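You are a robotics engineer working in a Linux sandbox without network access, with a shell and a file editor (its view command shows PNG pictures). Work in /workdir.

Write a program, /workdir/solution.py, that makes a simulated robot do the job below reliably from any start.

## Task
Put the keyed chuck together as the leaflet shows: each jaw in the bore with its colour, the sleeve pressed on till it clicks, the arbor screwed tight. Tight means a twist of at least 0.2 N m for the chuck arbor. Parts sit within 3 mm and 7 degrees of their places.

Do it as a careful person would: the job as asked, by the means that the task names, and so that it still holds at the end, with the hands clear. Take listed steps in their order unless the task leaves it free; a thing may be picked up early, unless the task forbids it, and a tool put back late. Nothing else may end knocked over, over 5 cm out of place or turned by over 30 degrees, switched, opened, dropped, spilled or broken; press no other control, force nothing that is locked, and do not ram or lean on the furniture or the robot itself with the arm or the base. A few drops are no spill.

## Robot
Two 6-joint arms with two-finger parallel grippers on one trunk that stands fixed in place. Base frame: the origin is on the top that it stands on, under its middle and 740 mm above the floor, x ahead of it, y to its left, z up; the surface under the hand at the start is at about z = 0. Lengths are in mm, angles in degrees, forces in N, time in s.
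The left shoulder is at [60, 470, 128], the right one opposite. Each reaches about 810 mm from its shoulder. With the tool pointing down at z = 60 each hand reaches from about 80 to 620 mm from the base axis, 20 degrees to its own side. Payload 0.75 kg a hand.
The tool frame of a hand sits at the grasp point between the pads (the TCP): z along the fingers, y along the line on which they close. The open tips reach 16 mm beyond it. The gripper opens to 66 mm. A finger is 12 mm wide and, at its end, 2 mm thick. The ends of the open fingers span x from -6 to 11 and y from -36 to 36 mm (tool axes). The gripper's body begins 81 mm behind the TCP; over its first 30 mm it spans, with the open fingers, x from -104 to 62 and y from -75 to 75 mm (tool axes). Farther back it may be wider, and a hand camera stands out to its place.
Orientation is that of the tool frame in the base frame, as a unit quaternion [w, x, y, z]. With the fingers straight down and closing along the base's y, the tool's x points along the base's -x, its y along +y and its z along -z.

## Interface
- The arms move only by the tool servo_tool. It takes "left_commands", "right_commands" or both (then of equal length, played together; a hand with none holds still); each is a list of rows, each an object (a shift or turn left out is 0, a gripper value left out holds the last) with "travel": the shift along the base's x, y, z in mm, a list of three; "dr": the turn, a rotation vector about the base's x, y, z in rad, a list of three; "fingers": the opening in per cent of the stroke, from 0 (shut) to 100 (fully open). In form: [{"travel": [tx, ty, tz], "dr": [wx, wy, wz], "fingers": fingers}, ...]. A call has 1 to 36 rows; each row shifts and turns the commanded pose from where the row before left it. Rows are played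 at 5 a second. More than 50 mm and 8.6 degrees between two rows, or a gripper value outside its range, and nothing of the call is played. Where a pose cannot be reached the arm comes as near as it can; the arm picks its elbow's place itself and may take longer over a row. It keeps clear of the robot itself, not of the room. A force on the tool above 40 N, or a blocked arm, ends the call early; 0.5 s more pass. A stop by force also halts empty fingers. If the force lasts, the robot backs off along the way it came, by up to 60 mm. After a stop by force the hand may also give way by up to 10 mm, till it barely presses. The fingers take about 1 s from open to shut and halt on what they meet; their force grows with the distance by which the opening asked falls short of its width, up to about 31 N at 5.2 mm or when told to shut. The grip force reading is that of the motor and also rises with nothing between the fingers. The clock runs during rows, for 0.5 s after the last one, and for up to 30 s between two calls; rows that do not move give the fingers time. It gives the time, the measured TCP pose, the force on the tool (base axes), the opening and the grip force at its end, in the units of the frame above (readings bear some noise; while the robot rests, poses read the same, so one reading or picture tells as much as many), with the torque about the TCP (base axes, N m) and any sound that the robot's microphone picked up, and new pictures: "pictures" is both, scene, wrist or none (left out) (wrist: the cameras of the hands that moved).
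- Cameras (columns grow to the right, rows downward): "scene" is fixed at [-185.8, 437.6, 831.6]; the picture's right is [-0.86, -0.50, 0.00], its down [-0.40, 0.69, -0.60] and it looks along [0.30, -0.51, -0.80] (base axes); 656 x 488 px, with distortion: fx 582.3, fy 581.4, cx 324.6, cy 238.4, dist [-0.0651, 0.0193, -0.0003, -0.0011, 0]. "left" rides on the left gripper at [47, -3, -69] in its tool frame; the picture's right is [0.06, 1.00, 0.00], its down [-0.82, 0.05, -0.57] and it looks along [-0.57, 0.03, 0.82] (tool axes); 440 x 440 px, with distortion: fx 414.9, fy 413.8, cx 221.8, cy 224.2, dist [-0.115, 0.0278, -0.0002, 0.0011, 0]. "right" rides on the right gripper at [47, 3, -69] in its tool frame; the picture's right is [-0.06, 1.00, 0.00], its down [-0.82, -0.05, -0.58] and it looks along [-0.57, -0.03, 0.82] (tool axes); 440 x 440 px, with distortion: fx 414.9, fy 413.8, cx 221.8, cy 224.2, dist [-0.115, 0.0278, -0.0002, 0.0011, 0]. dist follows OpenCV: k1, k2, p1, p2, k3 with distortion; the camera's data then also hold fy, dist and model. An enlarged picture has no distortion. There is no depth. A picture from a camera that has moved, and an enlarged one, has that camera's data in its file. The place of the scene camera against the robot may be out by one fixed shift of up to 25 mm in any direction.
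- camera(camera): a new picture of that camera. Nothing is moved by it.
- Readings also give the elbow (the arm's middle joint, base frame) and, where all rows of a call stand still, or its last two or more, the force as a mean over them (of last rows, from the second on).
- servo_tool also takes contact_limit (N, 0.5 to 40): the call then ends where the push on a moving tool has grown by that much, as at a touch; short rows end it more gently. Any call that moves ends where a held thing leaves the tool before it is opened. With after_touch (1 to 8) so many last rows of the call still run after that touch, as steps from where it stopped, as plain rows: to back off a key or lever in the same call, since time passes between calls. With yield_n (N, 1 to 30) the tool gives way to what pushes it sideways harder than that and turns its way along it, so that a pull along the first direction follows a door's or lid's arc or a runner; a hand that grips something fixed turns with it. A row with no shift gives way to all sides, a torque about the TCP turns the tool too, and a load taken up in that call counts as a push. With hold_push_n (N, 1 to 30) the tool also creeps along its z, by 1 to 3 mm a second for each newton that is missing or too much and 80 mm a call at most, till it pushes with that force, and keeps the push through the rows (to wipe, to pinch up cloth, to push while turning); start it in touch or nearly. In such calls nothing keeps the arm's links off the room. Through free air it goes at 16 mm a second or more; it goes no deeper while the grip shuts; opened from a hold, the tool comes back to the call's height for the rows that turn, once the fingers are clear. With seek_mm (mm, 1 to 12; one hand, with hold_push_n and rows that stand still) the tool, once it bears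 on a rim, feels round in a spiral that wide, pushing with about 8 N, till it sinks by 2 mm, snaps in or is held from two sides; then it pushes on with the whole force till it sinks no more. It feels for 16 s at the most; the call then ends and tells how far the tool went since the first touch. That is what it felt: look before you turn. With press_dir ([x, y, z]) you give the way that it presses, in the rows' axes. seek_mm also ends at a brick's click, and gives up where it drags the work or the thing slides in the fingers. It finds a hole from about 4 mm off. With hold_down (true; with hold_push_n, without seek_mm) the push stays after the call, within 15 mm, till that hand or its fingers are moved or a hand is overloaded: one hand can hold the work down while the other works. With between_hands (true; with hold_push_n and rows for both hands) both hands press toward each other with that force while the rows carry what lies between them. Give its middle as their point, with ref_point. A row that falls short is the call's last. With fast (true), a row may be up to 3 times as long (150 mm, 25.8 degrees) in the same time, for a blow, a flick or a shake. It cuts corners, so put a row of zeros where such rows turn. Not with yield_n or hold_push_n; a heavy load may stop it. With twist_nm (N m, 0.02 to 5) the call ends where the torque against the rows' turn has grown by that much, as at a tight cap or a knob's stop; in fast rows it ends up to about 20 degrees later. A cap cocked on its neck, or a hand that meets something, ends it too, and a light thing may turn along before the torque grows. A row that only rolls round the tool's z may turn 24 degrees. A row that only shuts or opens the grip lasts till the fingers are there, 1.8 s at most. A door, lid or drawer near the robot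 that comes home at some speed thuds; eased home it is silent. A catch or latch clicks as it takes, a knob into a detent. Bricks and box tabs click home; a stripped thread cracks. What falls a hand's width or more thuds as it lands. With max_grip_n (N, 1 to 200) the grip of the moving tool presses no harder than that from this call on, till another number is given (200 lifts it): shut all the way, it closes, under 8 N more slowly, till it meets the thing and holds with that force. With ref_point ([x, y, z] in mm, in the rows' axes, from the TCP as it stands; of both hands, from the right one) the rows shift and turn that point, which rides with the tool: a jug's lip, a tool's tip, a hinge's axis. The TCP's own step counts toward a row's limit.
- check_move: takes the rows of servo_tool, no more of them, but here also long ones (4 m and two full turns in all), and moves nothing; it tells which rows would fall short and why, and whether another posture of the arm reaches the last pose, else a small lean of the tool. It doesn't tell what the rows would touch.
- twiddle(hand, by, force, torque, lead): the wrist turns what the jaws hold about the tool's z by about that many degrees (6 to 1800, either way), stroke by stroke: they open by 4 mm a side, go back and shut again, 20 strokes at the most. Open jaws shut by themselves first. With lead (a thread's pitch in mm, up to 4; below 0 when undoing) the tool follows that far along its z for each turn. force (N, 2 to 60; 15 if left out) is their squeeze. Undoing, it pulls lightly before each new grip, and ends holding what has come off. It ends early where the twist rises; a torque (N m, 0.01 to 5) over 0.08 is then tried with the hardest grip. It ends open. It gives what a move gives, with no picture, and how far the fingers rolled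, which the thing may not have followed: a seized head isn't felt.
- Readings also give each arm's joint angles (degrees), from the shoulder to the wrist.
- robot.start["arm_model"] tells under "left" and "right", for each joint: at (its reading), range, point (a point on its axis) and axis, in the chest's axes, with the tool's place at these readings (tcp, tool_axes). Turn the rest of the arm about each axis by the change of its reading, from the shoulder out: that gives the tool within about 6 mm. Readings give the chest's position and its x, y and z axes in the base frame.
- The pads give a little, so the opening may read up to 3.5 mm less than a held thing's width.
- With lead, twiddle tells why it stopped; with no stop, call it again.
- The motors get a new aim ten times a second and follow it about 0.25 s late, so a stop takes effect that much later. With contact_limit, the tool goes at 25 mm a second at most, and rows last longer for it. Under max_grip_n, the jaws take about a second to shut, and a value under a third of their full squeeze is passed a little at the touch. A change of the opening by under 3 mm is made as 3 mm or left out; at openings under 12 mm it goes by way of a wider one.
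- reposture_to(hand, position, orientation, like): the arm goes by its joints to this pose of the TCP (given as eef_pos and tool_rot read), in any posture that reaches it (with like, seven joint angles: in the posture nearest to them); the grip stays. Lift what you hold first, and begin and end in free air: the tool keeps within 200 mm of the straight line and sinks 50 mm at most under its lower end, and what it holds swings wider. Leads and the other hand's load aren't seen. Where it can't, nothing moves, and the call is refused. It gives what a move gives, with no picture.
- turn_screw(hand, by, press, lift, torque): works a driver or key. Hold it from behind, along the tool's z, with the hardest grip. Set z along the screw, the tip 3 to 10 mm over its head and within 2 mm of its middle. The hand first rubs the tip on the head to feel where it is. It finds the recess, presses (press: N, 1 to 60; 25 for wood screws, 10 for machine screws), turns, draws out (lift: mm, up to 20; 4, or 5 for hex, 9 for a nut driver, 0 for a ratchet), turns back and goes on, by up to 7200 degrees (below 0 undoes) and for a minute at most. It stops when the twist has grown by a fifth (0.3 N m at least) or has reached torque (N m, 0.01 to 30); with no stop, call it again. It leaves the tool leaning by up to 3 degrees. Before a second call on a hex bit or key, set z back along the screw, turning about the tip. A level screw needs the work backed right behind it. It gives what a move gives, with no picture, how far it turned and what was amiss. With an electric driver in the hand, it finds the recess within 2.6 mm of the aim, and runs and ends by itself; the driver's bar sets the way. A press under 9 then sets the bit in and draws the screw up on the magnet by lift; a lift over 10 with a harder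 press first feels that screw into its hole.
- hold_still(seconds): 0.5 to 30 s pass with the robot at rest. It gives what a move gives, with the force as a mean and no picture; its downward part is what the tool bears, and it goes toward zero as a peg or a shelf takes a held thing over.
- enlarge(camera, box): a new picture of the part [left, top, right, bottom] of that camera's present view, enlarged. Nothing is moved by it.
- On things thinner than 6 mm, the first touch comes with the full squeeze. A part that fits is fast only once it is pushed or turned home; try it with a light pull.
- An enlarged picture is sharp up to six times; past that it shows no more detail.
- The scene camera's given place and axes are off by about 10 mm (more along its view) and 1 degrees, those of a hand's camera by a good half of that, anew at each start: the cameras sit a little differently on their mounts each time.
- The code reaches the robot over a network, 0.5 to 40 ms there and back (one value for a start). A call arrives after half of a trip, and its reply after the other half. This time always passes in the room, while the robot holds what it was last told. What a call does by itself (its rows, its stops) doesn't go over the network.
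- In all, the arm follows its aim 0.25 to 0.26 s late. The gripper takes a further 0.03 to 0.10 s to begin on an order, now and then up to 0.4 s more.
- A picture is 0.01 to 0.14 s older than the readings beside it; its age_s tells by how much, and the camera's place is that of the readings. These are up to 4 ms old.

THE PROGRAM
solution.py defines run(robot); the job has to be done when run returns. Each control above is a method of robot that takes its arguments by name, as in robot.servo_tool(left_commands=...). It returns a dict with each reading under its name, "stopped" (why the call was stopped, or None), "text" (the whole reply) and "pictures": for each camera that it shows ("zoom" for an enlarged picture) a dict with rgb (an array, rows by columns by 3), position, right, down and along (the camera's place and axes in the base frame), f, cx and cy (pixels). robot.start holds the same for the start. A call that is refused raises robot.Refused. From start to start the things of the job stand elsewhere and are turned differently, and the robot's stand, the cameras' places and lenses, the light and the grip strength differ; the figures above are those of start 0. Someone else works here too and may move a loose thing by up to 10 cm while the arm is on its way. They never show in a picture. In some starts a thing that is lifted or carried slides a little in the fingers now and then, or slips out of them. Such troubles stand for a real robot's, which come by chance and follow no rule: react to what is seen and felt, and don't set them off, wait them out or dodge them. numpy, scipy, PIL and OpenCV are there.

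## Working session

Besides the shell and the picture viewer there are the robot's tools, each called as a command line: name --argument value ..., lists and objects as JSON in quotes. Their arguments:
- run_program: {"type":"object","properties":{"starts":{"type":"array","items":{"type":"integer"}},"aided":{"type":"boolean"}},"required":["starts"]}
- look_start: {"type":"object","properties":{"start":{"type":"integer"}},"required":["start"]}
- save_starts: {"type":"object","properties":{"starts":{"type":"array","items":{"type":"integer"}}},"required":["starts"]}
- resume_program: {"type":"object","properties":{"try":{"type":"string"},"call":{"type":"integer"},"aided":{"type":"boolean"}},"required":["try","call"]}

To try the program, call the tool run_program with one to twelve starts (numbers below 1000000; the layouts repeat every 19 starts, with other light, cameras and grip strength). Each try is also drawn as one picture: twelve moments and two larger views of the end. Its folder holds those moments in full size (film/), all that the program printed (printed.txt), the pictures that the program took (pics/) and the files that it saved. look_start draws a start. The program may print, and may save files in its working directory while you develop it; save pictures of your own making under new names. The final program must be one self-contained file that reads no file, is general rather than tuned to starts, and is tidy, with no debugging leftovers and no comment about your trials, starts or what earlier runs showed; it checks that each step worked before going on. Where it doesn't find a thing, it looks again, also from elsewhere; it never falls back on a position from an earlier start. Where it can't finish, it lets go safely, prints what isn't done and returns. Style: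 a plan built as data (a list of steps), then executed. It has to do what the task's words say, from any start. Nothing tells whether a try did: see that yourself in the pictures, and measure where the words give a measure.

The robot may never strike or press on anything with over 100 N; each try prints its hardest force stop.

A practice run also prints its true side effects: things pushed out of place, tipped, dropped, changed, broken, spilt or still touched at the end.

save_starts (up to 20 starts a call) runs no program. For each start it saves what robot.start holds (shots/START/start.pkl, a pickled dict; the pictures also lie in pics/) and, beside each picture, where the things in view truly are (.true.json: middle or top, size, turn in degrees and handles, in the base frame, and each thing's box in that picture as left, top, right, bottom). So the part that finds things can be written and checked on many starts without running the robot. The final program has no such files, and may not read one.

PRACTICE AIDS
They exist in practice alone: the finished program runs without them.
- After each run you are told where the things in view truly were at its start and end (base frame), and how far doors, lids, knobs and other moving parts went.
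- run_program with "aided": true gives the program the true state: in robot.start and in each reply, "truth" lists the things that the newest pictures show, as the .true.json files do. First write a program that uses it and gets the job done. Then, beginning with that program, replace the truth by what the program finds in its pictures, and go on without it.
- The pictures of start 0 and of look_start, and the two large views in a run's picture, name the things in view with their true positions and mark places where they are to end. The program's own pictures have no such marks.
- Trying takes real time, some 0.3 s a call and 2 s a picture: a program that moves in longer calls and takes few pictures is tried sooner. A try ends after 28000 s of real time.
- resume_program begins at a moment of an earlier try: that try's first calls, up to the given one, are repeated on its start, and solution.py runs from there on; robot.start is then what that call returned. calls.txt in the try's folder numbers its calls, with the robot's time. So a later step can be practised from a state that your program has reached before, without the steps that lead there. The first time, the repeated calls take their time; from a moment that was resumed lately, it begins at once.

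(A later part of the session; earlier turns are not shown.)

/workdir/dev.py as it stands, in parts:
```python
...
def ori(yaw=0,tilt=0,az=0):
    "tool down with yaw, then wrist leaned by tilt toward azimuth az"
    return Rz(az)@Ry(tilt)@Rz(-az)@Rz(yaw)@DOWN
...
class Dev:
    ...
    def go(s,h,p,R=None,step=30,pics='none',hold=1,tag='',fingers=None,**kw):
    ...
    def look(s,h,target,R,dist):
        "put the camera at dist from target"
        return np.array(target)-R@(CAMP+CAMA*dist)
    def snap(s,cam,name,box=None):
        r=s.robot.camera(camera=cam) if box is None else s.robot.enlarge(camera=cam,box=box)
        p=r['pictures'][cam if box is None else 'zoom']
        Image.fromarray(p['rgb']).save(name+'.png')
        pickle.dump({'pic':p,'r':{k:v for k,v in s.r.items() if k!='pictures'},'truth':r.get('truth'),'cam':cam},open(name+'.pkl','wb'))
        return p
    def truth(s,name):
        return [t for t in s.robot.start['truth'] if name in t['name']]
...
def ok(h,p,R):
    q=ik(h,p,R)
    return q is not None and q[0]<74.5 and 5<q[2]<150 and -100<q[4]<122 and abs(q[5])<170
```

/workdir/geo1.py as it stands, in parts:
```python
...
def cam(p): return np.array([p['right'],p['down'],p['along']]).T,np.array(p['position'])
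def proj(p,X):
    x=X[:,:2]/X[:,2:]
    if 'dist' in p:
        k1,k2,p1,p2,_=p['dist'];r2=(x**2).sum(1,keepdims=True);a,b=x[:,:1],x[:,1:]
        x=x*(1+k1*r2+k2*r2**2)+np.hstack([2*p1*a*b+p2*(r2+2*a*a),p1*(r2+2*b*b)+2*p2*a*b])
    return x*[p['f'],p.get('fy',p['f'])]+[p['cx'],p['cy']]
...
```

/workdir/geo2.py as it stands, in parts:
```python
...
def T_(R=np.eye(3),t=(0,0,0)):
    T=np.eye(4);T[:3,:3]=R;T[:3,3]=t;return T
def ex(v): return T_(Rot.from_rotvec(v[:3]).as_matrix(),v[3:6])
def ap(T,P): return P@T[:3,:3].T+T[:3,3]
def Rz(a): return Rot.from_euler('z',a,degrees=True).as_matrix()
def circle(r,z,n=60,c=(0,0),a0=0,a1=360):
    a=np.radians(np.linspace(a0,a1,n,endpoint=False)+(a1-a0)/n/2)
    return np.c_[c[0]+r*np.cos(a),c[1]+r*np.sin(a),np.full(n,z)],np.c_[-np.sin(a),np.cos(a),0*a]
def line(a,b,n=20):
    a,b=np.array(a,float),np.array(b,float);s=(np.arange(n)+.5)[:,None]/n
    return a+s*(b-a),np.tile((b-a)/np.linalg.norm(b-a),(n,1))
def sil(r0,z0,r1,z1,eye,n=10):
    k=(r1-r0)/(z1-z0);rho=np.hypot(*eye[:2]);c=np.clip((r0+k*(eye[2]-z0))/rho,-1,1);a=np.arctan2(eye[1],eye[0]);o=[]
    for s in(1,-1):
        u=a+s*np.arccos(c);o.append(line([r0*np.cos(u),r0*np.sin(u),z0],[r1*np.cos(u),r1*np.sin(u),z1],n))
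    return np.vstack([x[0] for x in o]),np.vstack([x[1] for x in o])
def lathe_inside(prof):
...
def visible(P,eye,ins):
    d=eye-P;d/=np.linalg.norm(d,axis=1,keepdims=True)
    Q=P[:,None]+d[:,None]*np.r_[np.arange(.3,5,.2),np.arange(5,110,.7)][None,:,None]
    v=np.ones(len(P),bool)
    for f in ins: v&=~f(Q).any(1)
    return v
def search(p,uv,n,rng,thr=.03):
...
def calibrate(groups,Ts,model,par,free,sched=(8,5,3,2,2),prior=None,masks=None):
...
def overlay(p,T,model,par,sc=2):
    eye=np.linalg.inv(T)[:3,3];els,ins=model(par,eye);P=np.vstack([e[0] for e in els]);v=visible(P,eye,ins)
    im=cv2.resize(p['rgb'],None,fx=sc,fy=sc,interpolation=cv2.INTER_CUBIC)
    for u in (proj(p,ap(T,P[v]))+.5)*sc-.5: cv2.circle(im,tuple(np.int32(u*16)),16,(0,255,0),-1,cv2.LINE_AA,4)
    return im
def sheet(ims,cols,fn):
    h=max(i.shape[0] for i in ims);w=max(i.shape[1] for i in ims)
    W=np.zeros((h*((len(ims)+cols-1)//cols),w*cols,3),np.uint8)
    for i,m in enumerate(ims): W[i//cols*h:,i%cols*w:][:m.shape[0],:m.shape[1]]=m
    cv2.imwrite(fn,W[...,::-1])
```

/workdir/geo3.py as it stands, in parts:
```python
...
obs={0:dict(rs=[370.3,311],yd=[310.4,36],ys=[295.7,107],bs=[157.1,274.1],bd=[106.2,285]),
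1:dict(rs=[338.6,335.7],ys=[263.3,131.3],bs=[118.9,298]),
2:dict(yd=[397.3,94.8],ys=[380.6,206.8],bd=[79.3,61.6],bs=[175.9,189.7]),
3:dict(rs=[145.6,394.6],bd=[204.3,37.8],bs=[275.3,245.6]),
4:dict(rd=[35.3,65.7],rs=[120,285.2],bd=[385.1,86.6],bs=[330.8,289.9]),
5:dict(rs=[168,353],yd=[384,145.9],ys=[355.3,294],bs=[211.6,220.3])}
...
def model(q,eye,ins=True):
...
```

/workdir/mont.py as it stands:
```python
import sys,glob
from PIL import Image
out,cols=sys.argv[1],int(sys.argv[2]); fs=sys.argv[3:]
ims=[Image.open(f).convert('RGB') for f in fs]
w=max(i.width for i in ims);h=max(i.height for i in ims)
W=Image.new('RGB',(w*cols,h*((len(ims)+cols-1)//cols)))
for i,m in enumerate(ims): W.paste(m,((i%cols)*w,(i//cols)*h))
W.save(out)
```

run_program --starts '[17]' --aided true

```text
start 17: the program ran to its end; ended at 28 s after 23 calls; force stops 0; side effects: none; picture: runs/010_start17/film.png
truly, at the start (base frame, mm): chuck body on its stand middle [139.0, -25.0, 50.0], turned -43.0 degrees; red chuck jaw middle [128.0, 236.0, 36.0], turned -96.0 degrees; yellow chuck jaw middle [123.0, 181.0, 36.0], turned -96.0 degrees; blue chuck jaw middle [117.0, 127.0, 36.0], turned -96.0 degrees; split nut half middle [-4.0, 255.0, 14.0], turned -151.0 degrees; split nut half middle [173.0, 292.0, 5.0], turned -102.0 degrees; back ring middle [75.0, -302.0, 20.0], turned -76.0 degrees; knurled sleeve middle [106.0, -207.0, 28.0], turned 134.0 degrees; chuck arbor middle [151.0, -358.0, 13.0], turned -14.0 degrees; chuck leaflet middle [356.0, -93.0, 133.0], turned -95.0 degrees; sleeve board middle [102.0, -245.0, 13.0], turned -76.0 degrees
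truly, at the end (base frame, mm): chuck body on its stand middle [144.0, -31.0, 50.0], turned -35.0 degrees; red chuck jaw middle [128.0, 236.0, 36.0], turned -96.0 degrees; yellow chuck jaw middle [123.0, 181.0, 36.0], turned -96.0 degrees; blue chuck jaw middle [117.0, 127.0, 36.0], turned -96.0 degrees; split nut half middle [-4.0, 255.0, 14.0], turned -151.0 degrees; split nut half middle [173.0, 292.0, 5.0], turned -102.0 degrees; back ring middle [75.0, -302.0, 20.0], turned -76.0 degrees; knurled sleeve middle [106.0, -207.0, 28.0], turned 134.0 degrees; chuck arbor middle [151.0, -358.0, 13.0], turned -14.0 degrees; chuck leaflet middle [356.0, -93.0, 133.0], turned -95.0 degrees; jaw board middle [78.0, 186.0, 16.0], turned -96.0 degrees; sleeve board middle [102.0, -245.0, 13.0], turned -76.0 degrees
```

```bash
cd /workdir; D=$(ls -d runs/* | tail -1); cut -c1-200 $D/out.txt; python3 mont.py tmp/a.png 4 $D/a?.png
```

```text
 t 2.4 p [ 217.3 -121.6  233.8] err [-2.7 -1.6  3.8] [ 0.1 -0.5 -0.2] F [-0.4, -0.4, 3.1] w 66.0 0.1 q1 65.9  
 t 4.5 p [162.6 -29.6 158.3] err [-1.4 -4.6 -1.7] [-0.6 -0.6 -0.1] F [-6.1, -14.6, -4.3] w 66.0 0.1 q1 67.2  
 t 7.4 p [133.8 -27.3  97.2] err [-0.2 -2.3  2.2] [-0.  -0.8 -0.2] F [1.0, 1.0, 5.7] w 66.0 0.0 q1 70.6  
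grip0 t 9.0 p [133.3 -27.5  96.3] err [-0.7 -2.5  1.3] [-0.1 -0.8 -0.3] F [2.6, 1.6, 5.7] w 20.4 33.3 q1 70.7  
 t 10.3 p [133.3 -27.4  96.3] err [-8.7 -2.4  1.3] [-0.1 -0.6 -0.3] F [-5.9, -8.8, -0.7] w 20.4 32.9 q1 70.6  
 t 11.4 p [133.2 -27.4  96.3] err [-16.8  -2.4   1.3] [-0.6 -0.2  0.6] F [-9.8, -16.2, 3.4] w 20.4 32.7 q1 70.6  
 t 12.6 p [133.1 -27.4  96.3] err [-24.9  -2.4   1.3] [-1.   0.3  1.3] F [-13.0, -19.5, 2.8] w 20.4 32.9 q1 70.5  
 t 13.7 p [133.8 -26.6  96.7] err [-32.2  -1.6   1.7] [-1.3  0.5  1.6] F [-15.8, -20.1, 4.1] w 20.4 32.9 q1 70.4  
 t 14.8 p [134.4 -25.7  97.3] err [-39.6  -0.7   2.3] [-1.4  0.9  2.2] F [-17.2, -19.7, 4.3] w 20.4 33.0 q1 70.3  
 t 15.9 p [136.2 -23.9  98.3] err [-45.8   1.1   3.3] [-1.4  1.1  2.7] F [-20.0, -19.8, 6.7] w 20.4 32.5 q1 70.2  
 t 19.3 p [133.3 -27.3  95.4] err [-2.9 -3.4 -2.9] [-0.6  0.1  0.8] F [4.6, 6.1, 6.0] w 20.4 33.0 q1 70.5  
 t 20.4 p [133.2 -27.3  95.4] err [ -3.   -3.4 -10.9] [-0.8 -0.2  0.8] F [-0.2, -1.7, -8.7] w 20.4 33.1 q1 70.6  
 t 21.5 p [133.1 -30.6  96. ] err [ -3.1  -6.7 -18.3] [-2.2 -0.2  0.4] F [-3.8, -10.3, -19.0] w 20.4 33.2 q1 70.6  
 t 22.6 p [136.1 -32.7 100.3] err [ -0.1  -8.8 -22. ] [-3.3 -0.2 -0.4] F [-4.1, -11.9, -20.3] w 19.8 32.3 q1 70.3  
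 t 24.0 p [135.4 -32.7 104.5] err [ -0.8  -8.8 -25.8] [-3.8 -0.  -0.7] F [-1.7, -6.6, -22.8] w 18.9 33.3 q1 70.3  
 t 26.5 p [135.3 -32.7 104.5] err [-0.9 -8.8  2.2] [-2.4 -0.3 -1.3] F [2.5, -4.7, 14.5] w 18.6 33.0 q1 70.3  
grip100 t 27.8 p [134.3 -26.5 103.4] err [-1.9 -2.6  1.1] [-0.2 -0.6 -0.4] F [-0.3, -2.4, 3.7] w 65.7 0.0 q1 70.5  
```

View /workdir/tmp/a.png

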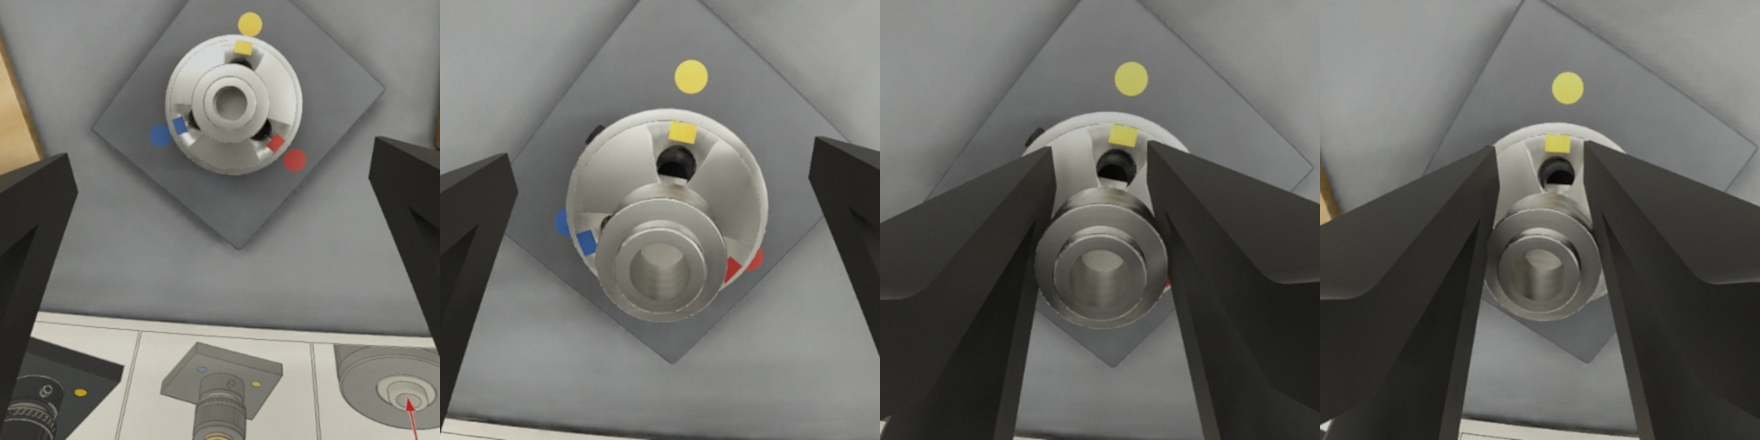

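```bash
cd /workdir
cat > geo4.py <<'E'
from geo2 import *
import sys
D='runs/009_start12/'
def load(n): return pickle.load(open(D+n+'.pkl','rb'))
def coarse(g,T,model,par,R=150):
    p=g[-1];eye=np.linalg.inv(T)[:3,3];els,ins=model(par,eye);P=np.vstack([e[0] for e in els]);Dn=np.vstack([e[1] for e in els]);v=visible(P,eye,ins);P,Dn=P[v],Dn[v]
    im=cv2.GaussianBlur(p['rgb'].astype(np.float32),(0,0),1.5);gx=cv2.Sobel(im,-1,1,0);gy=cv2.Sobel(im,-1,0,1)
    Rm=[]
    for b in range(8):
        a=b*np.pi/8;m=np.linalg.norm(gx*np.cos(a)+gy*np.sin(a),axis=2)-np.linalg.norm(-gx*np.sin(a)+gy*np.cos(a),axis=2)
        Rm.append(np.pad(cv2.GaussianBlur(cv2.dilate(np.clip(m/60,0,1).astype(np.float32),np.ones((3,3))),(0,0),1.5),500))
    best=(0,)
    for s in np.arange(.88,1.13,.02):
        T2=T.copy();T2[:3,3]*=s;uv=proj(p,ap(T2,P));t=proj(p,ap(T2,P+.01*Dn))-uv;b=np.round((np.arctan2(t[:,1],t[:,0])+np.pi/2)/(np.pi/8)).astype(int)%8
        S=sum(Rm[k][500+y-R:500+y+R,500+x-R:500+x+R] for (x,y),k in zip(uv.round().astype(int),b))
        j=np.unravel_index(S.argmax(),S.shape)
        if S.max()>best[0]: best=(S.max(),T2,j)
    _,T,j=best;w=np.array([-(j[0]-R),(j[1]-R),0])/p['f'];return ex(np.r_[w*.5,np.cross(w*.5,T[:3,3])])@T
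def sleeve(q,eye,ins=True):
    g=type('o',(),q)
    return [circle(g.r,g.z1),circle(g.rt,39),circle(g.rh,39,40),circle(g.rh2,g.zh,30),circle(g.r,g.zk,60),circle(g.rb,g.zb,60),sil(27.5,6,27.5,33,eye)],[lathe_inside([(24,0),(g.r-.3,0),(g.r-.3,g.z1),(g.rt,39),(g.rh,39),(g.rh2,g.zh),(24,g.zh)])] if ins else None
def ring(q,eye,ins=True):
    g=type('o',(),q)
    return [circle(16,g.z1),circle(16,g.z0),circle(g.rt,5),circle(g.rc,5,40),circle(g.ri,g.zi,40),circle(g.rp,g.zp,30)],[lathe_inside([(0,-3),(16,0),(16,g.z1),(g.rt,5),(g.rc,5),(g.ri,g.zi),(g.ri,0),(g.rp,0),(g.rp,g.zp),(0,g.zp)])] if ins else None
def arbor(q,eye,ins=True):
    g=type('o',(),q)
    return [circle(g.rh,g.z1),circle(g.rh,g.z2),circle(g.re,66,30),circle(g.rs,g.z3,30),circle(g.r0,0,30),circle(g.rs,g.z2,20),sil(g.rt,1,g.rt,g.z1,eye),sil(g.rh,g.z1,g.rh,g.z2,eye),sil(g.rs,g.z2,g.rs,g.z3,eye,20)],[lathe_inside([(0,0),(g.r0,0),(g.rt,1),(g.rt,g.z1),(g.rh,g.z1),(g.rh,g.z2),(g.rs,g.z2),(g.rs,g.z3),(g.re,66),(0,66)])] if ins else None
def half(q,eye,ins=True):
    g=type('o',(),q);pr=[(g.rb,0),(24.5,0),(24.5,g.z1),(g.ro,g.h),(g.rt,g.h)]
    E=[circle(r,z,40,a0=-g.a,a1=g.a) for r,z in pr]
    for s in(1,-1):
        c=[Rz(s*g.a)@[r,0,z] for r,z in pr];E+=[line(c[i],c[i-1],5) for i in range(5)]
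    if not ins: return E,None
    f=lathe_inside(pr);return E,[lambda P:f(P)&(P[...,0]>.8)]
def jaw(q,eye,ins=True):
    g=type('o',(),q)
    return [circle(g.rt,54,30),circle(4.5,g.z1,30),circle(4.5,g.zc,30),circle(g.rh,22,30),sil(4.5,g.zc,4.5,g.z1,eye),sil(g.r2,22,g.r2,g.zc,eye),circle(g.rh,22,30,(55,0)),circle(g.rh,22,30,(-55,0)),circle(g.rt,54,30,(55,0)),circle(g.rt,54,30,(-55,0))],[lathe_inside([(0,0),(4.5,0),(4.5,g.z1),(g.rt,54),(0,54)])] if ins else None
def Ry(a): return Rot.from_euler('y',a,degrees=True).as_matrix()
def Rx(a): return Rot.from_euler('x',a,degrees=True).as_matrix()
J={'sleeve':(sleeve,6,T_(np.eye(3),[175,-118,9]),dict(r=27.3,z1=38,rt=26.3,rh=12.6,rh2=12.6,zh=35,zk=33,rb=27.3,zb=4)),
'ring':(ring,6,T_(np.eye(3),[116,-224,17]),dict(z1=4.3,z0=.7,rt=15.3,rc=9.3,ri=8.3,zi=4,rp=6.3,zp=5)),
'arbor':(arbor,3,T_(Rx(-86),[216,-288,14])@T_(t=[0,0,-33]),dict(rh=12.5,z1=12,z2=28,re=5,rs=6,z3=65,r0=4,rt=4.8)),
'half':(half,3,T_(Rz(-23),[98,167,9])@T_(t=[-12.5,0,0]),dict(rb=20,z1=9,ro=23.7,h=10,rt=22.5,a=89)),
'jaw':(jaw,4,T_(Rz(-83),[217,198,9]),dict(rt=4,z1=53.5,zc=39,rh=5,r2=4.3))}
out=[]
for k in sys.argv[1:]:
    m,n,Tw,par=J[k];G=[[load(f'{k}{i}z')['pic']] for i in range(n)]
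    Ts=[coarse(g,np.linalg.inv(T_(*cam(g[0])))@Tw,m,par) for g in G]
    _,Ts=calibrate(G,Ts,m,par,[],(12,8,5))
    par,Ts=calibrate(G,Ts,m,par,list(par),(5,4,3,2))
    out+=[overlay(G[i][0],Ts[i],m,par,1.0) for i in (0,n//2,n-1)]
sheet(out,4,'tmp/a.png')
E
time python3 geo4.py sleeve ring arbor half jaw
```

```text
{} med 0.57
{'r': 27.17, 'z1': 37.92, 'rt': 26.24, 'rh': 12.38, 'rh2': 12.43, 'zh': 35.92, 'zk': 32.4, 'rb': 27.82, 'zb': 5.02} med 0.19
{} med 0.97
{'z1': 4.53, 'z0': 0.28, 'rt': 15.65, 'rc': 9.13, 'ri': 8.31, 'zi': 4.13, 'rp': 6.26, 'zp': 4.01} med 0.17
{} med 0.98
{'rh': 13.3, 'z1': 12.22, 'z2': 28.49, 're': 5.85, 'rs': 6.28, 'z3': 65.84, 'r0': 3.91, 'rt': 5.2} med 0.64
{} med 0.97
{'rb': 19.41, 'z1': 8.33, 'ro': 23.57, 'h': 9.99, 'rt': 21.87, 'a': 88.37} med 0.1
{} med 0.81
{'rt': 4.7, 'z1': 54.24, 'zc': 38.51, 'rh': 4.98, 'r2': 4.3} med 0.36
real	0m27.644s
user	0m43.862s
sys	0m0.805s
```

View /workdir/tmp/a.png

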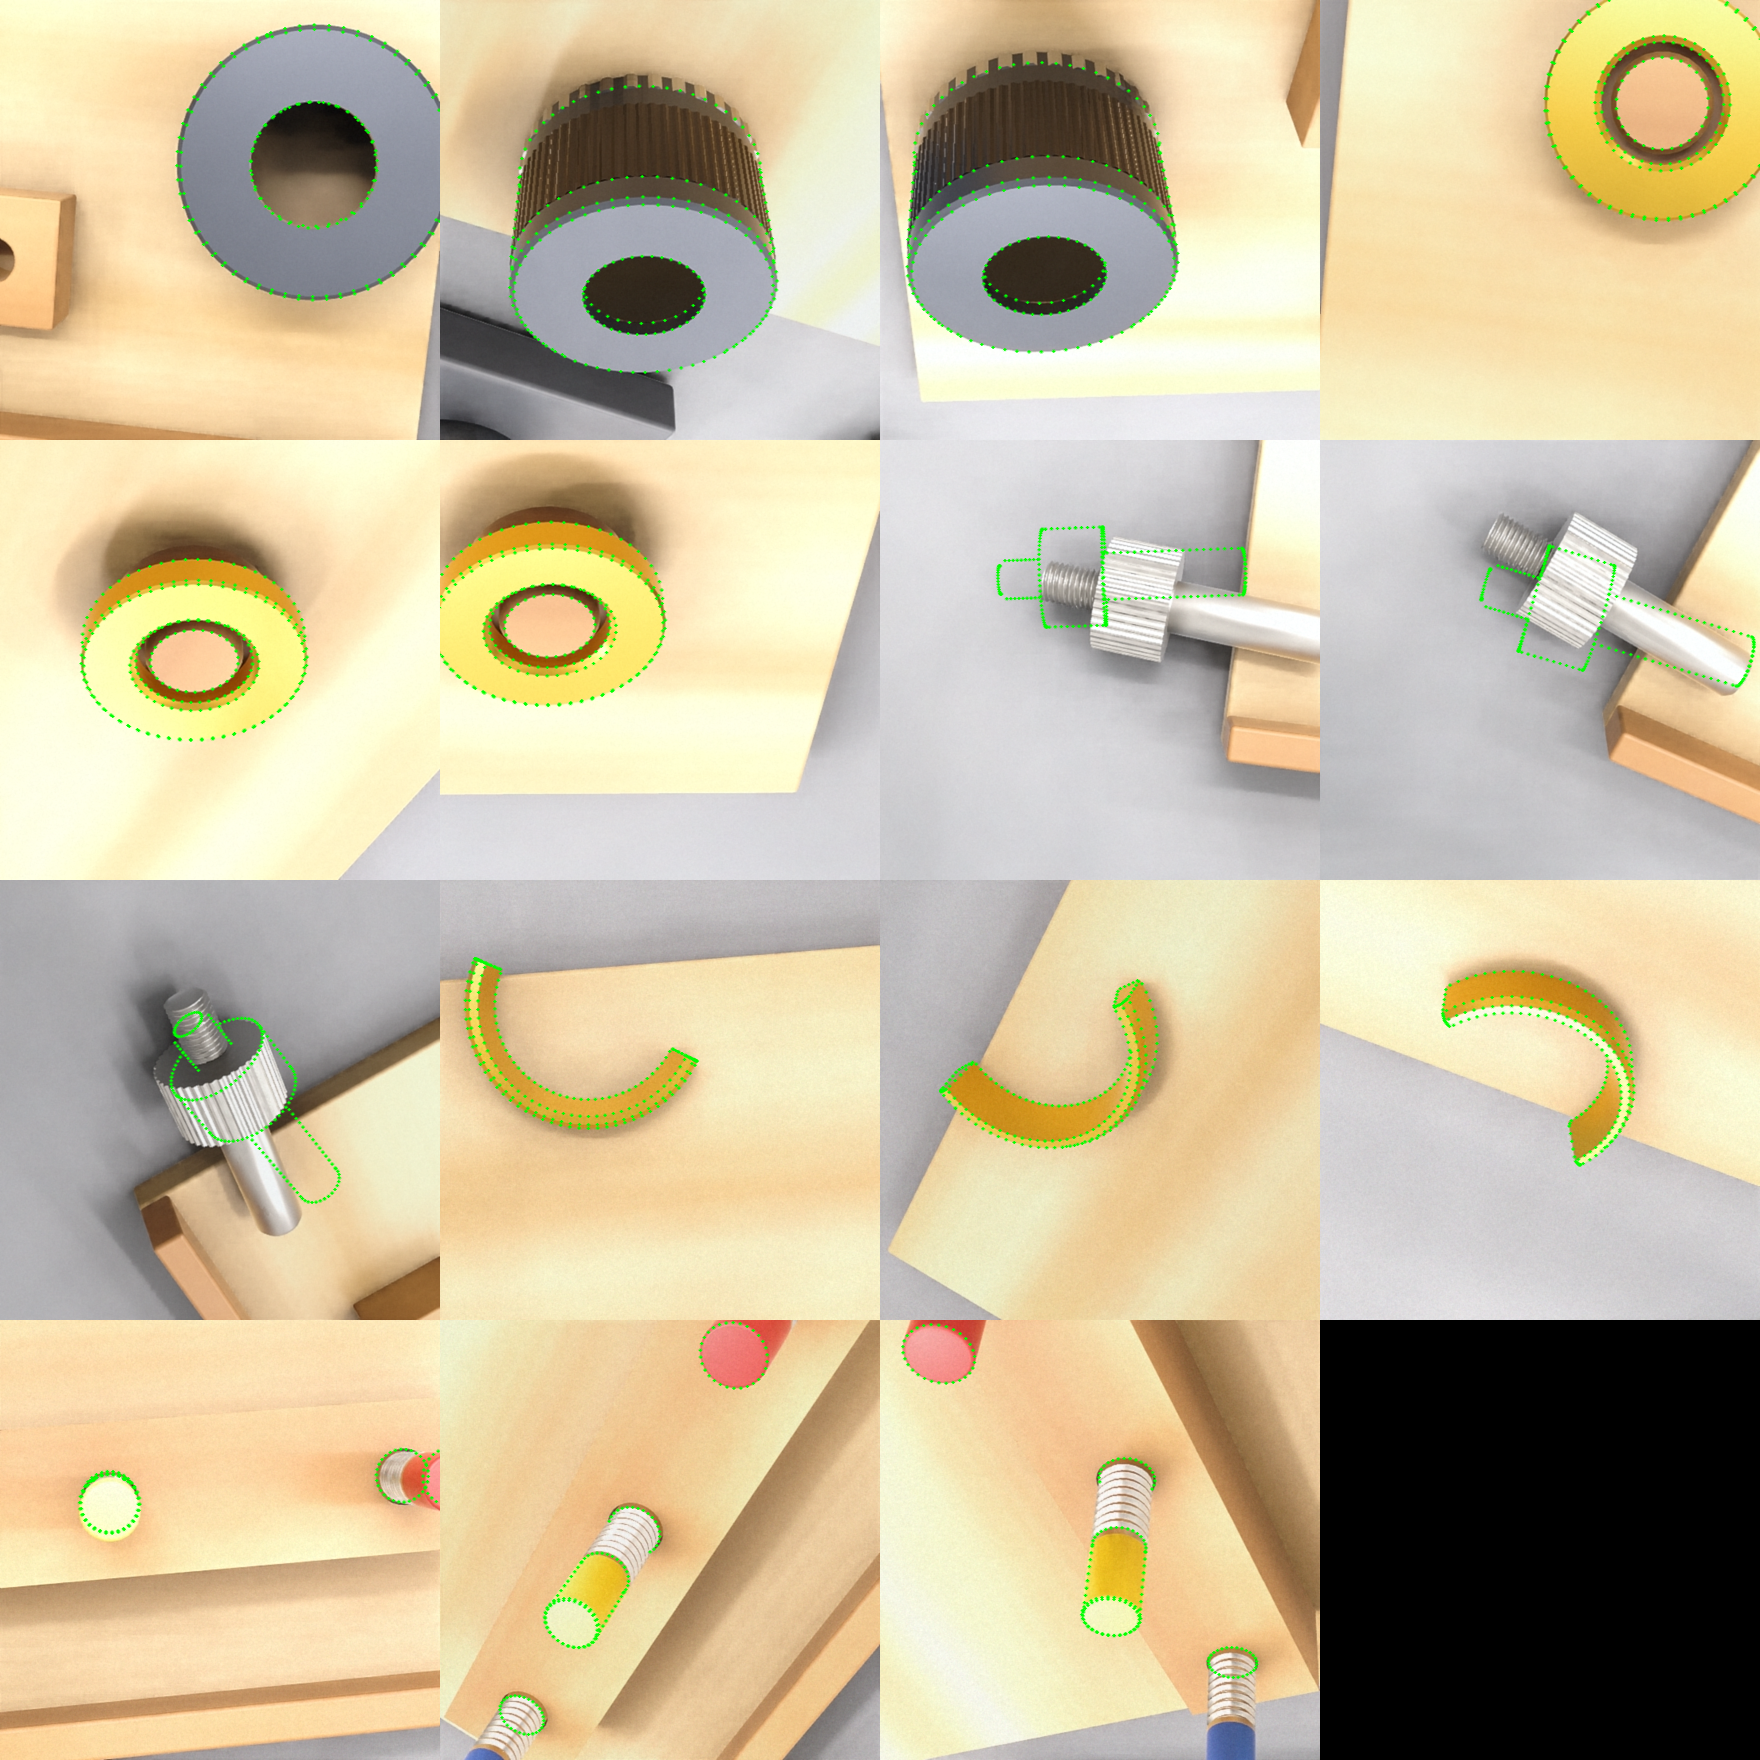

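```bash
cd /workdir
sed -i "s/T_(Rx(-86),\[216/T_(Rz(-7)@Rx(-86),[216/" geo4.py; python3 - <<'E'
import re
s=open('/workdir/geo4.py').read()
s=s.replace("Ts=[coarse(g,np.linalg.inv(T_(*cam(g[0])))@Tw,m,par) for g in G]","""Ts=[coarse(g,np.linalg.inv(T_(*cam(g[0])))@Tw,m,par) for g in G]
    if k=='arbor':
        pts=[[(163,152),(300,168),None],[(176,87),(300,160),(412,233)],[(183,115),None,(280,338)]]
        pts=[{0:(163,150),12:(212,153),28:(297,166)},{0:(172,88),12:(222,113),28:(297,160),66:(416,232)},{0:(185,118),12:(222,182),66:(277,335)}]
        Ts=[]
        for g,pp in zip(G,pts):
            T=np.linalg.inv(T_(*cam(g[0])))@Tw
            r=least_squares(lambda x:np.r_[(proj(g[0],ap(T@ex(x),np.array([[0,0,z] for z in pp],float)))-list(pp.values())).ravel(),x*[60,60,60,.5,.5,.5]],np.zeros(6));Ts.append(T@ex(r.x))""")
open('/workdir/geo4.py','w').write(s)
E
python3 geo4.py arbor
python3 - <<'E'
import sys;sys.path.insert(0,'/workdir')
from geo2 import *
ims=[cv2.imread('/workdir/tmp/a.png')[:440,i*440:i*440+440,::-1] for i in range(3)]
o=[]
for n in('f66','f33','f0'):
    p=pickle.load(open(f'/workdir/runs/009_start12/{n}.pkl','rb'))['pic']['rgb']
    o.append(cv2.resize((255*(p/255.)**.5).astype(np.uint8),None,fx=1.5,fy=1.5,interpolation=cv2.INTER_CUBIC))
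sheet(o+[cv2.resize(i,(660,660)) for i in ims],3,'/workdir/tmp/a.png')
E
```

```text
{} med 0.88
{'rh': 13.36, 'z1': 12.61, 'z2': 29.14, 're': 4.86, 'rs': 6.19, 'z3': 64.53, 'r0': 4.96, 'rt': 4.89} med 0.26
```

View /workdir/tmp/a.png

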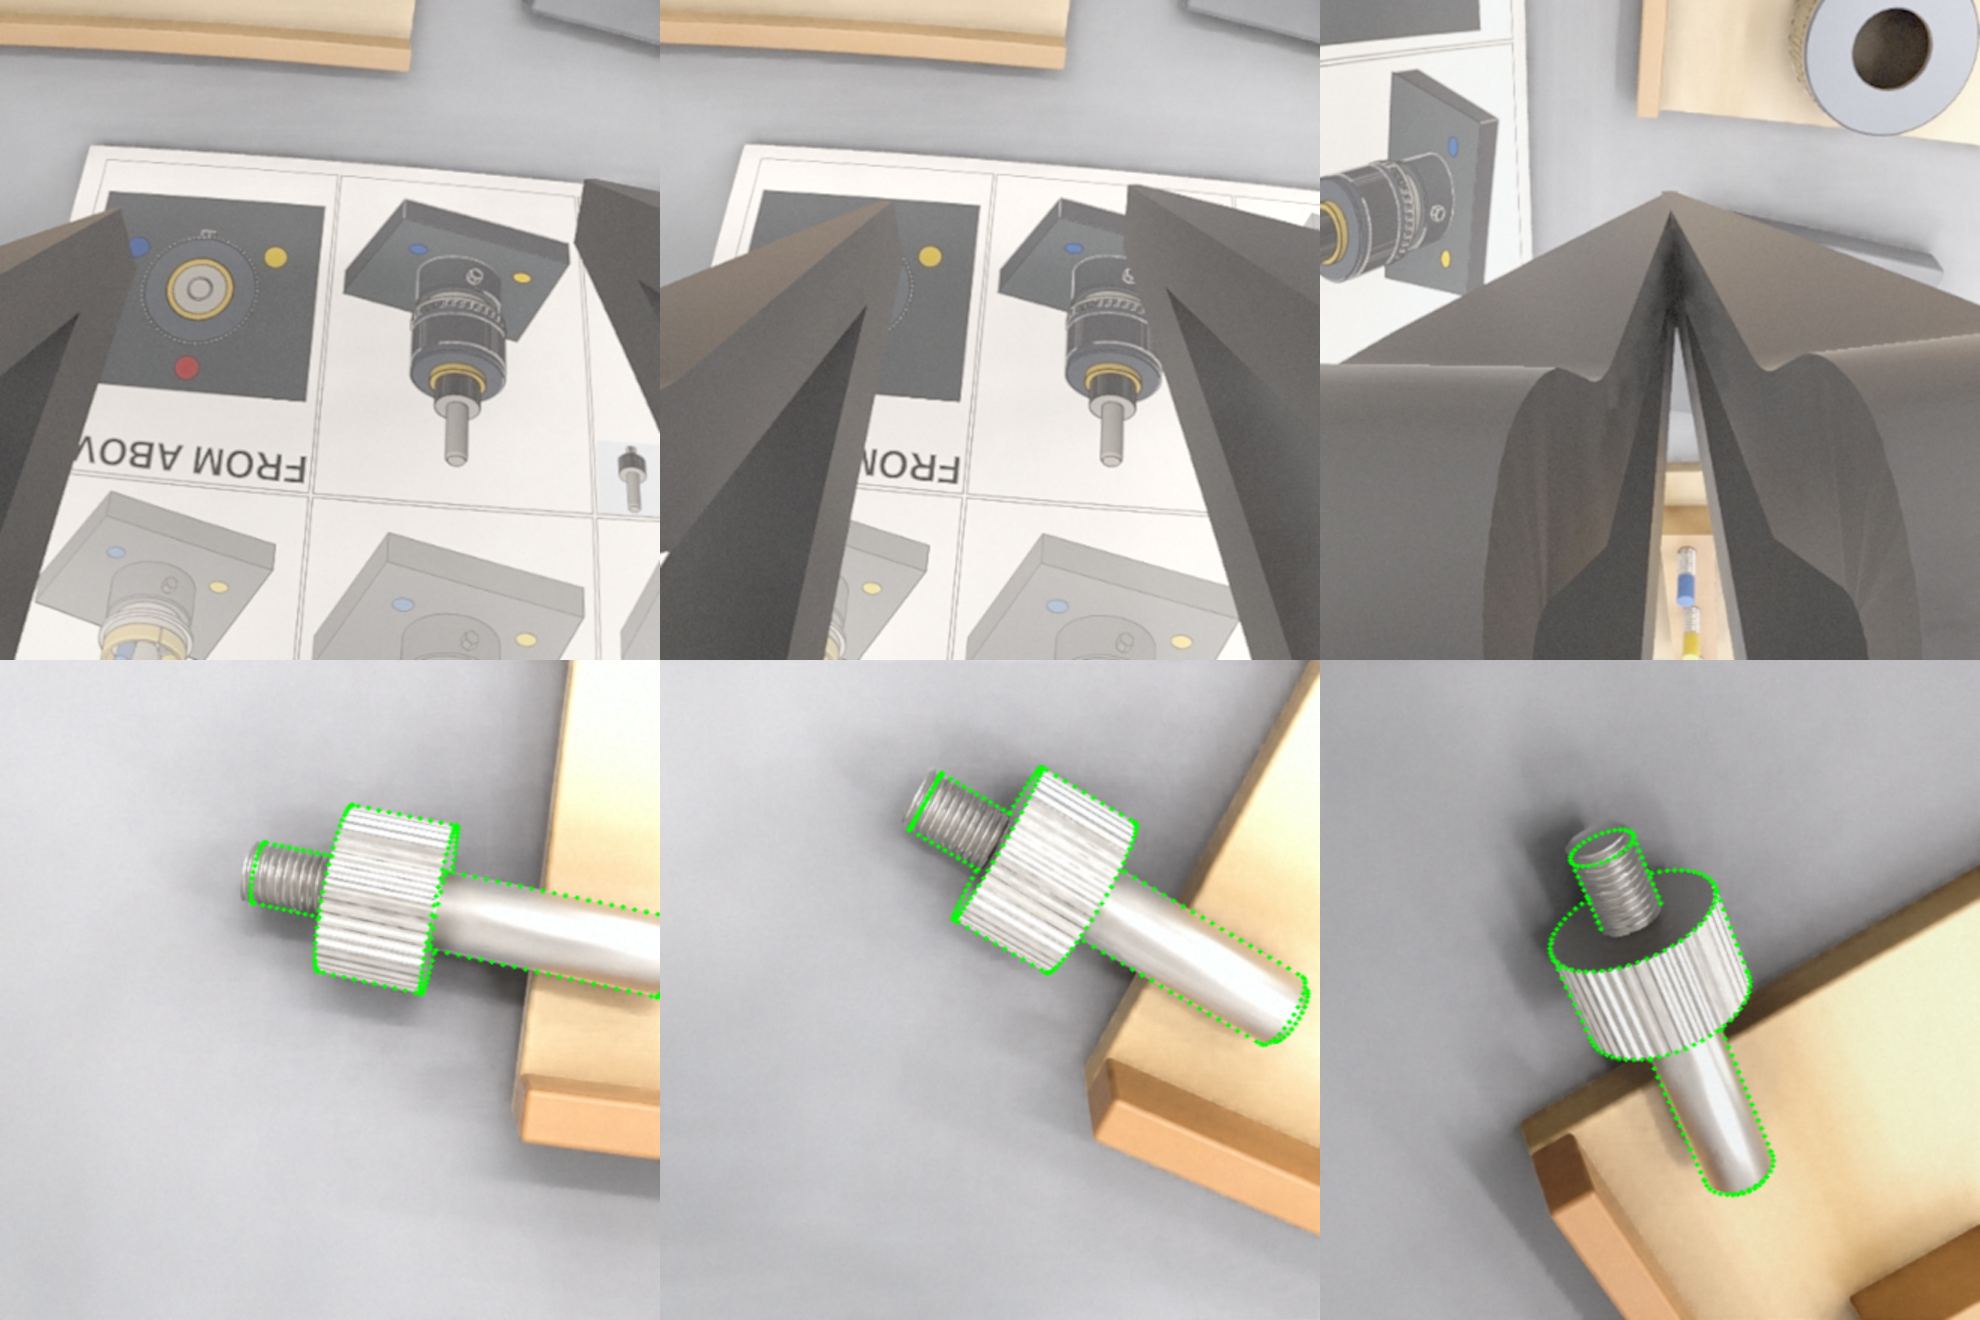

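```bash
cd /workdir
cat > geo5.py <<'E'
from geo2 import *
def Rq(q): return Rot.from_quat([q[1],q[2],q[3],q[0]]).as_matrix()
def lines(q,w):
    xa,xb,ka,kb,ky,ko,t0=q;o=[]
    for s in(1,-1):
        y=w/2
        o+=[line([xa,s*y,16],[xb,s*y,16],10),line([xa,s*y,16],[xa-ka*50,s*(y+ky*50),-34],30),line([xb,s*(y+t0),16],[xb+kb*30,s*(y+t0+ko*30),-14],30),line([xb,s*y,16],[xb,s*(y+t0),16],2)]
    return np.vstack([e[0] for e in o]),np.vstack([e[1] for e in o])
def mount(h):
    s=1 if h=='right' else -1
    return T_(Rot.from_matrix(np.array([[-.0592*s,.9982,0.0],[-.8194,-.0486*s,-.5712],[-.5702,-.0338*s,.8208]]).T).as_matrix(),[47,3*s,-69])
if __name__=='__main__':
    Ms={'left':[],'right':[]}
    for s in range(19):
        d=pickle.load(open(f'shots/{s}/start.pkl','rb'))
        for h in Ms: Ms[h].append(np.linalg.inv(T_(Rq(d[h+'_tool_rot']),d[h+'_eef_pos']))@T_(*cam(d['pictures'][h])))
    for h in Ms: print(np.mean(Ms[h],0)[:3].round(4),np.std(Ms[h],0)[:3].max(0).round(4))
    P=[pickle.load(open(f'runs/009_start12/{n}.pkl','rb'))['pic'] for n in('f66','f33','f0')];W=[66,33,0]
    M0=np.mean(Ms['right'],0)
    pts=[([81,139],[390,120],[384,165]),([156,135],[313,123],[311,168]),([232,128],[232,128],None)]
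    def r0(x):
        o=[]
        for p,w,pp in zip(P,W,pts):
            T=np.linalg.inv(T_(t=x[:3])@M0)
            for X,uv in zip(([x[3],-w/2,16],[x[3],w/2,16],[-x[3],w/2,16]),pp):
                if uv: o+=list(proj(p,ap(T,np.array([X])))[0]-uv)
        return np.array(o)
    r=least_squares(r0,[0,0,0,6]);print(r.x,r.fun.round(1))
    x=np.r_[r.x[:3],0,0,0,r.x[3],.2,.3,.02,.35,1.]
    def get(x): return np.linalg.inv(T_(t=x[:3])@M0@ex(np.r_[x[3:6],0,0,0])),np.r_[-x[6],x[6:]]
    for rng in(25,15,10,6,4,3,2):
        T,q=get(x);obs=[]
        for p,w in zip(P,W):
            X,Dn=lines(q,w);uv=proj(p,ap(T,X));t=proj(p,ap(T,X+.01*Dn))-uv;t/=np.linalg.norm(t,axis=1,keepdims=True);n=np.c_[-t[:,1],t[:,0]]
            d,g=search(p,uv,n,rng,.15);g&=(uv>4).all(1)&(uv<436).all(1);obs.append((g,(uv+d[:,None]*n)[g],n[g]))
        def res(x):
            T,q=get(x);return np.concatenate([((proj(p,ap(T,lines(q,w)[0][g]))-uv)*n).sum(1) for p,w,(g,uv,n) in zip(P,W,obs)]+[x[3:6]*100])
        x=least_squares(res,x,loss='cauchy',f_scale=rng/4,x_scale='jac').x
    print(x.round(3));T,q=get(x)
    sheet([overlay(p,T,lambda a,b,w=w:([lines(q,w)],[]),None,1.4) for p,w in zip(P,W)],3,'tmp/a.png')
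E
python3 geo5.py; cat > geo6.py <<'E'
from geo3 import *
par,Ts=pickle.load(open('tmp/body.pkl','rb'))
par.update(Rb=14.5,ba=5,bb=4.9)
def m2(q,eye,ins=True):
    E,I=model(q,eye,ins)
    for a in(90,210,330):
        P,D=circle(1,0,30);P=P*[q['ba'],q['bb'],0]+[q['Rb'],0,q['zc']];E.append((P@Rz(a).T,D@Rz(a).T))
    return E,I
par,Ts=calibrate(G,Ts,m2,par,['Rb','ba','bb'],(5,3,2))
E
python3 geo6.py
```

```text
[[ 6.00000e-02 -8.16900e-01 -5.73700e-01  4.69987e+01]
 [ 9.98200e-01  4.91000e-02  3.44000e-02 -2.88990e+00]
 [ 1.00000e-04 -5.74700e-01  8.18400e-01 -6.97517e+01]] [0.001  0.001  0.0011 0.2892]
[[-6.04000e-02 -8.17000e-01 -5.73500e-01  4.70805e+01]
 [ 9.98200e-01 -4.93000e-02 -3.49000e-02  2.89760e+00]
 [ 2.00000e-04 -5.74600e-01  8.18500e-01 -6.94160e+01]] [0.0012 0.0011 0.0012 0.4616]
[-8.77396296 -3.3504124   3.31532371  5.1515374 ] [-1.1 -0.7  0.4  1.1 -0.8 -0.3 -0.5 -2.  -0.4  1.3 -1.1  0.1  1.6  0.3
  1.6  0.3]
[-8.853e+00 -3.424e+00  3.042e+00 -1.000e-03  1.000e-03  7.000e-03
  5.216e+00  2.870e-01  2.280e-01  7.000e-02  3.760e-01  2.440e-01]
[41.24988221 23.26433523 60.20072455] 0.7472677299784115
{'Rb': 13.92, 'ba': 5.21, 'bb': 5.09} med 0.39
```

View /workdir/tmp/a.png

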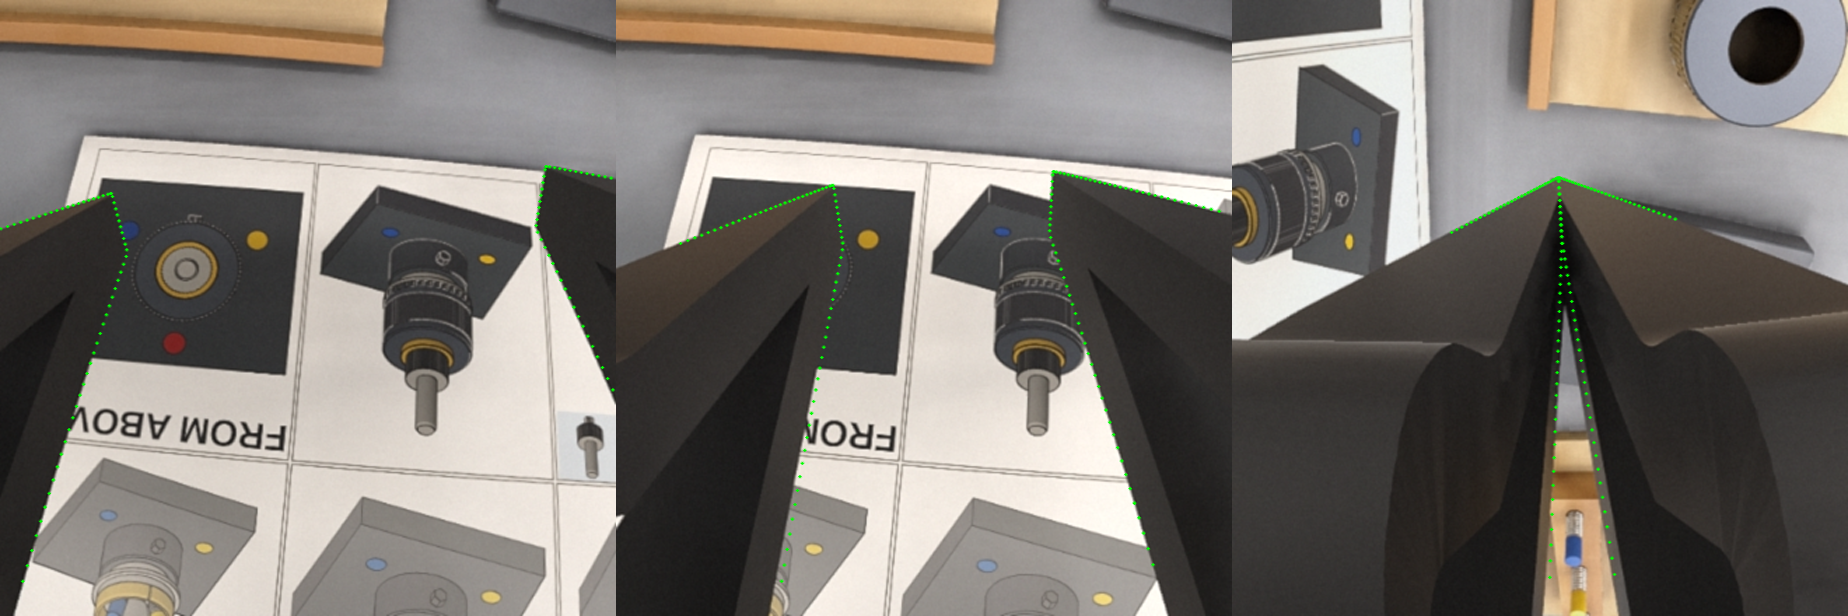

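```bash
cd /workdir
cat > solution.py <<'E'
import sys; sys.path.insert(0,'/workdir')
from dev import *
def run(robot):
    d=Dev(robot); rng=np.random.default_rng(int(abs(robot.start['left_eef_pos'][0])*10))
    c=np.array(d.truth('body')[0]['centre']); c[2]=55
    pickle.dump(robot.start['truth'],open('truth.pkl','wb'))
    for h,sg in(('left',1),('right',-1)):
        d.go(h,[230,sg*300,270],ori(),step=45)
    for h,sg in(('left',1),('right',-1)):
        R=ori(0,35)
        for i,y in enumerate((310,170,30)):
            d.go(h,[110 if i<2 else 150,sg*y,260],R,hold=2,step=45);d.snap(h,f'{h}_s{i}')
        k=0
        while k<N:
            R=ori(-sg*rng.uniform(-40,200),rng.uniform(0,40),rng.uniform(-60,60));p=d.look(h,c+rng.uniform(-20,20,3),R,rng.uniform(170,260))
            if not ok(h,p,R) or p[2]<135 or p[0]>c[0]+90 or (p+R@[-104,0,-110])[2]<180: continue
            w=Rot.from_matrix(R@d.cmd[h][1].T).magnitude()
            if w>1.5 or not all(ok(h,d.cmd[h][0]*(1-s)+p*s,Rot.from_rotvec(s*Rot.from_matrix(R@d.cmd[h][1].T).as_rotvec()).as_matrix()@d.cmd[h][1]) for s in(.25,.5,.75)): continue
            d.go(h,p,R,hold=2,step=45);d.snap(h,f'{h}_b{k:02d}');k+=1
            if N>10 and k%5==0:
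                for j,e in enumerate(([8,8,8],[8,-8,20],[-8,8,-8])):
                    d.go(h,p+e,R,hold=0);d.go(h,p,R,hold=2);d.snap(h,f'{h}_b{k-1:02d}r{j}')
        d.go(h,[230,sg*200,250],ori(-sg*60,10),step=45)
        d.go(h,[230,sg*300,270],ori(),step=45)
N=25
E
```

```text
(no output)
```

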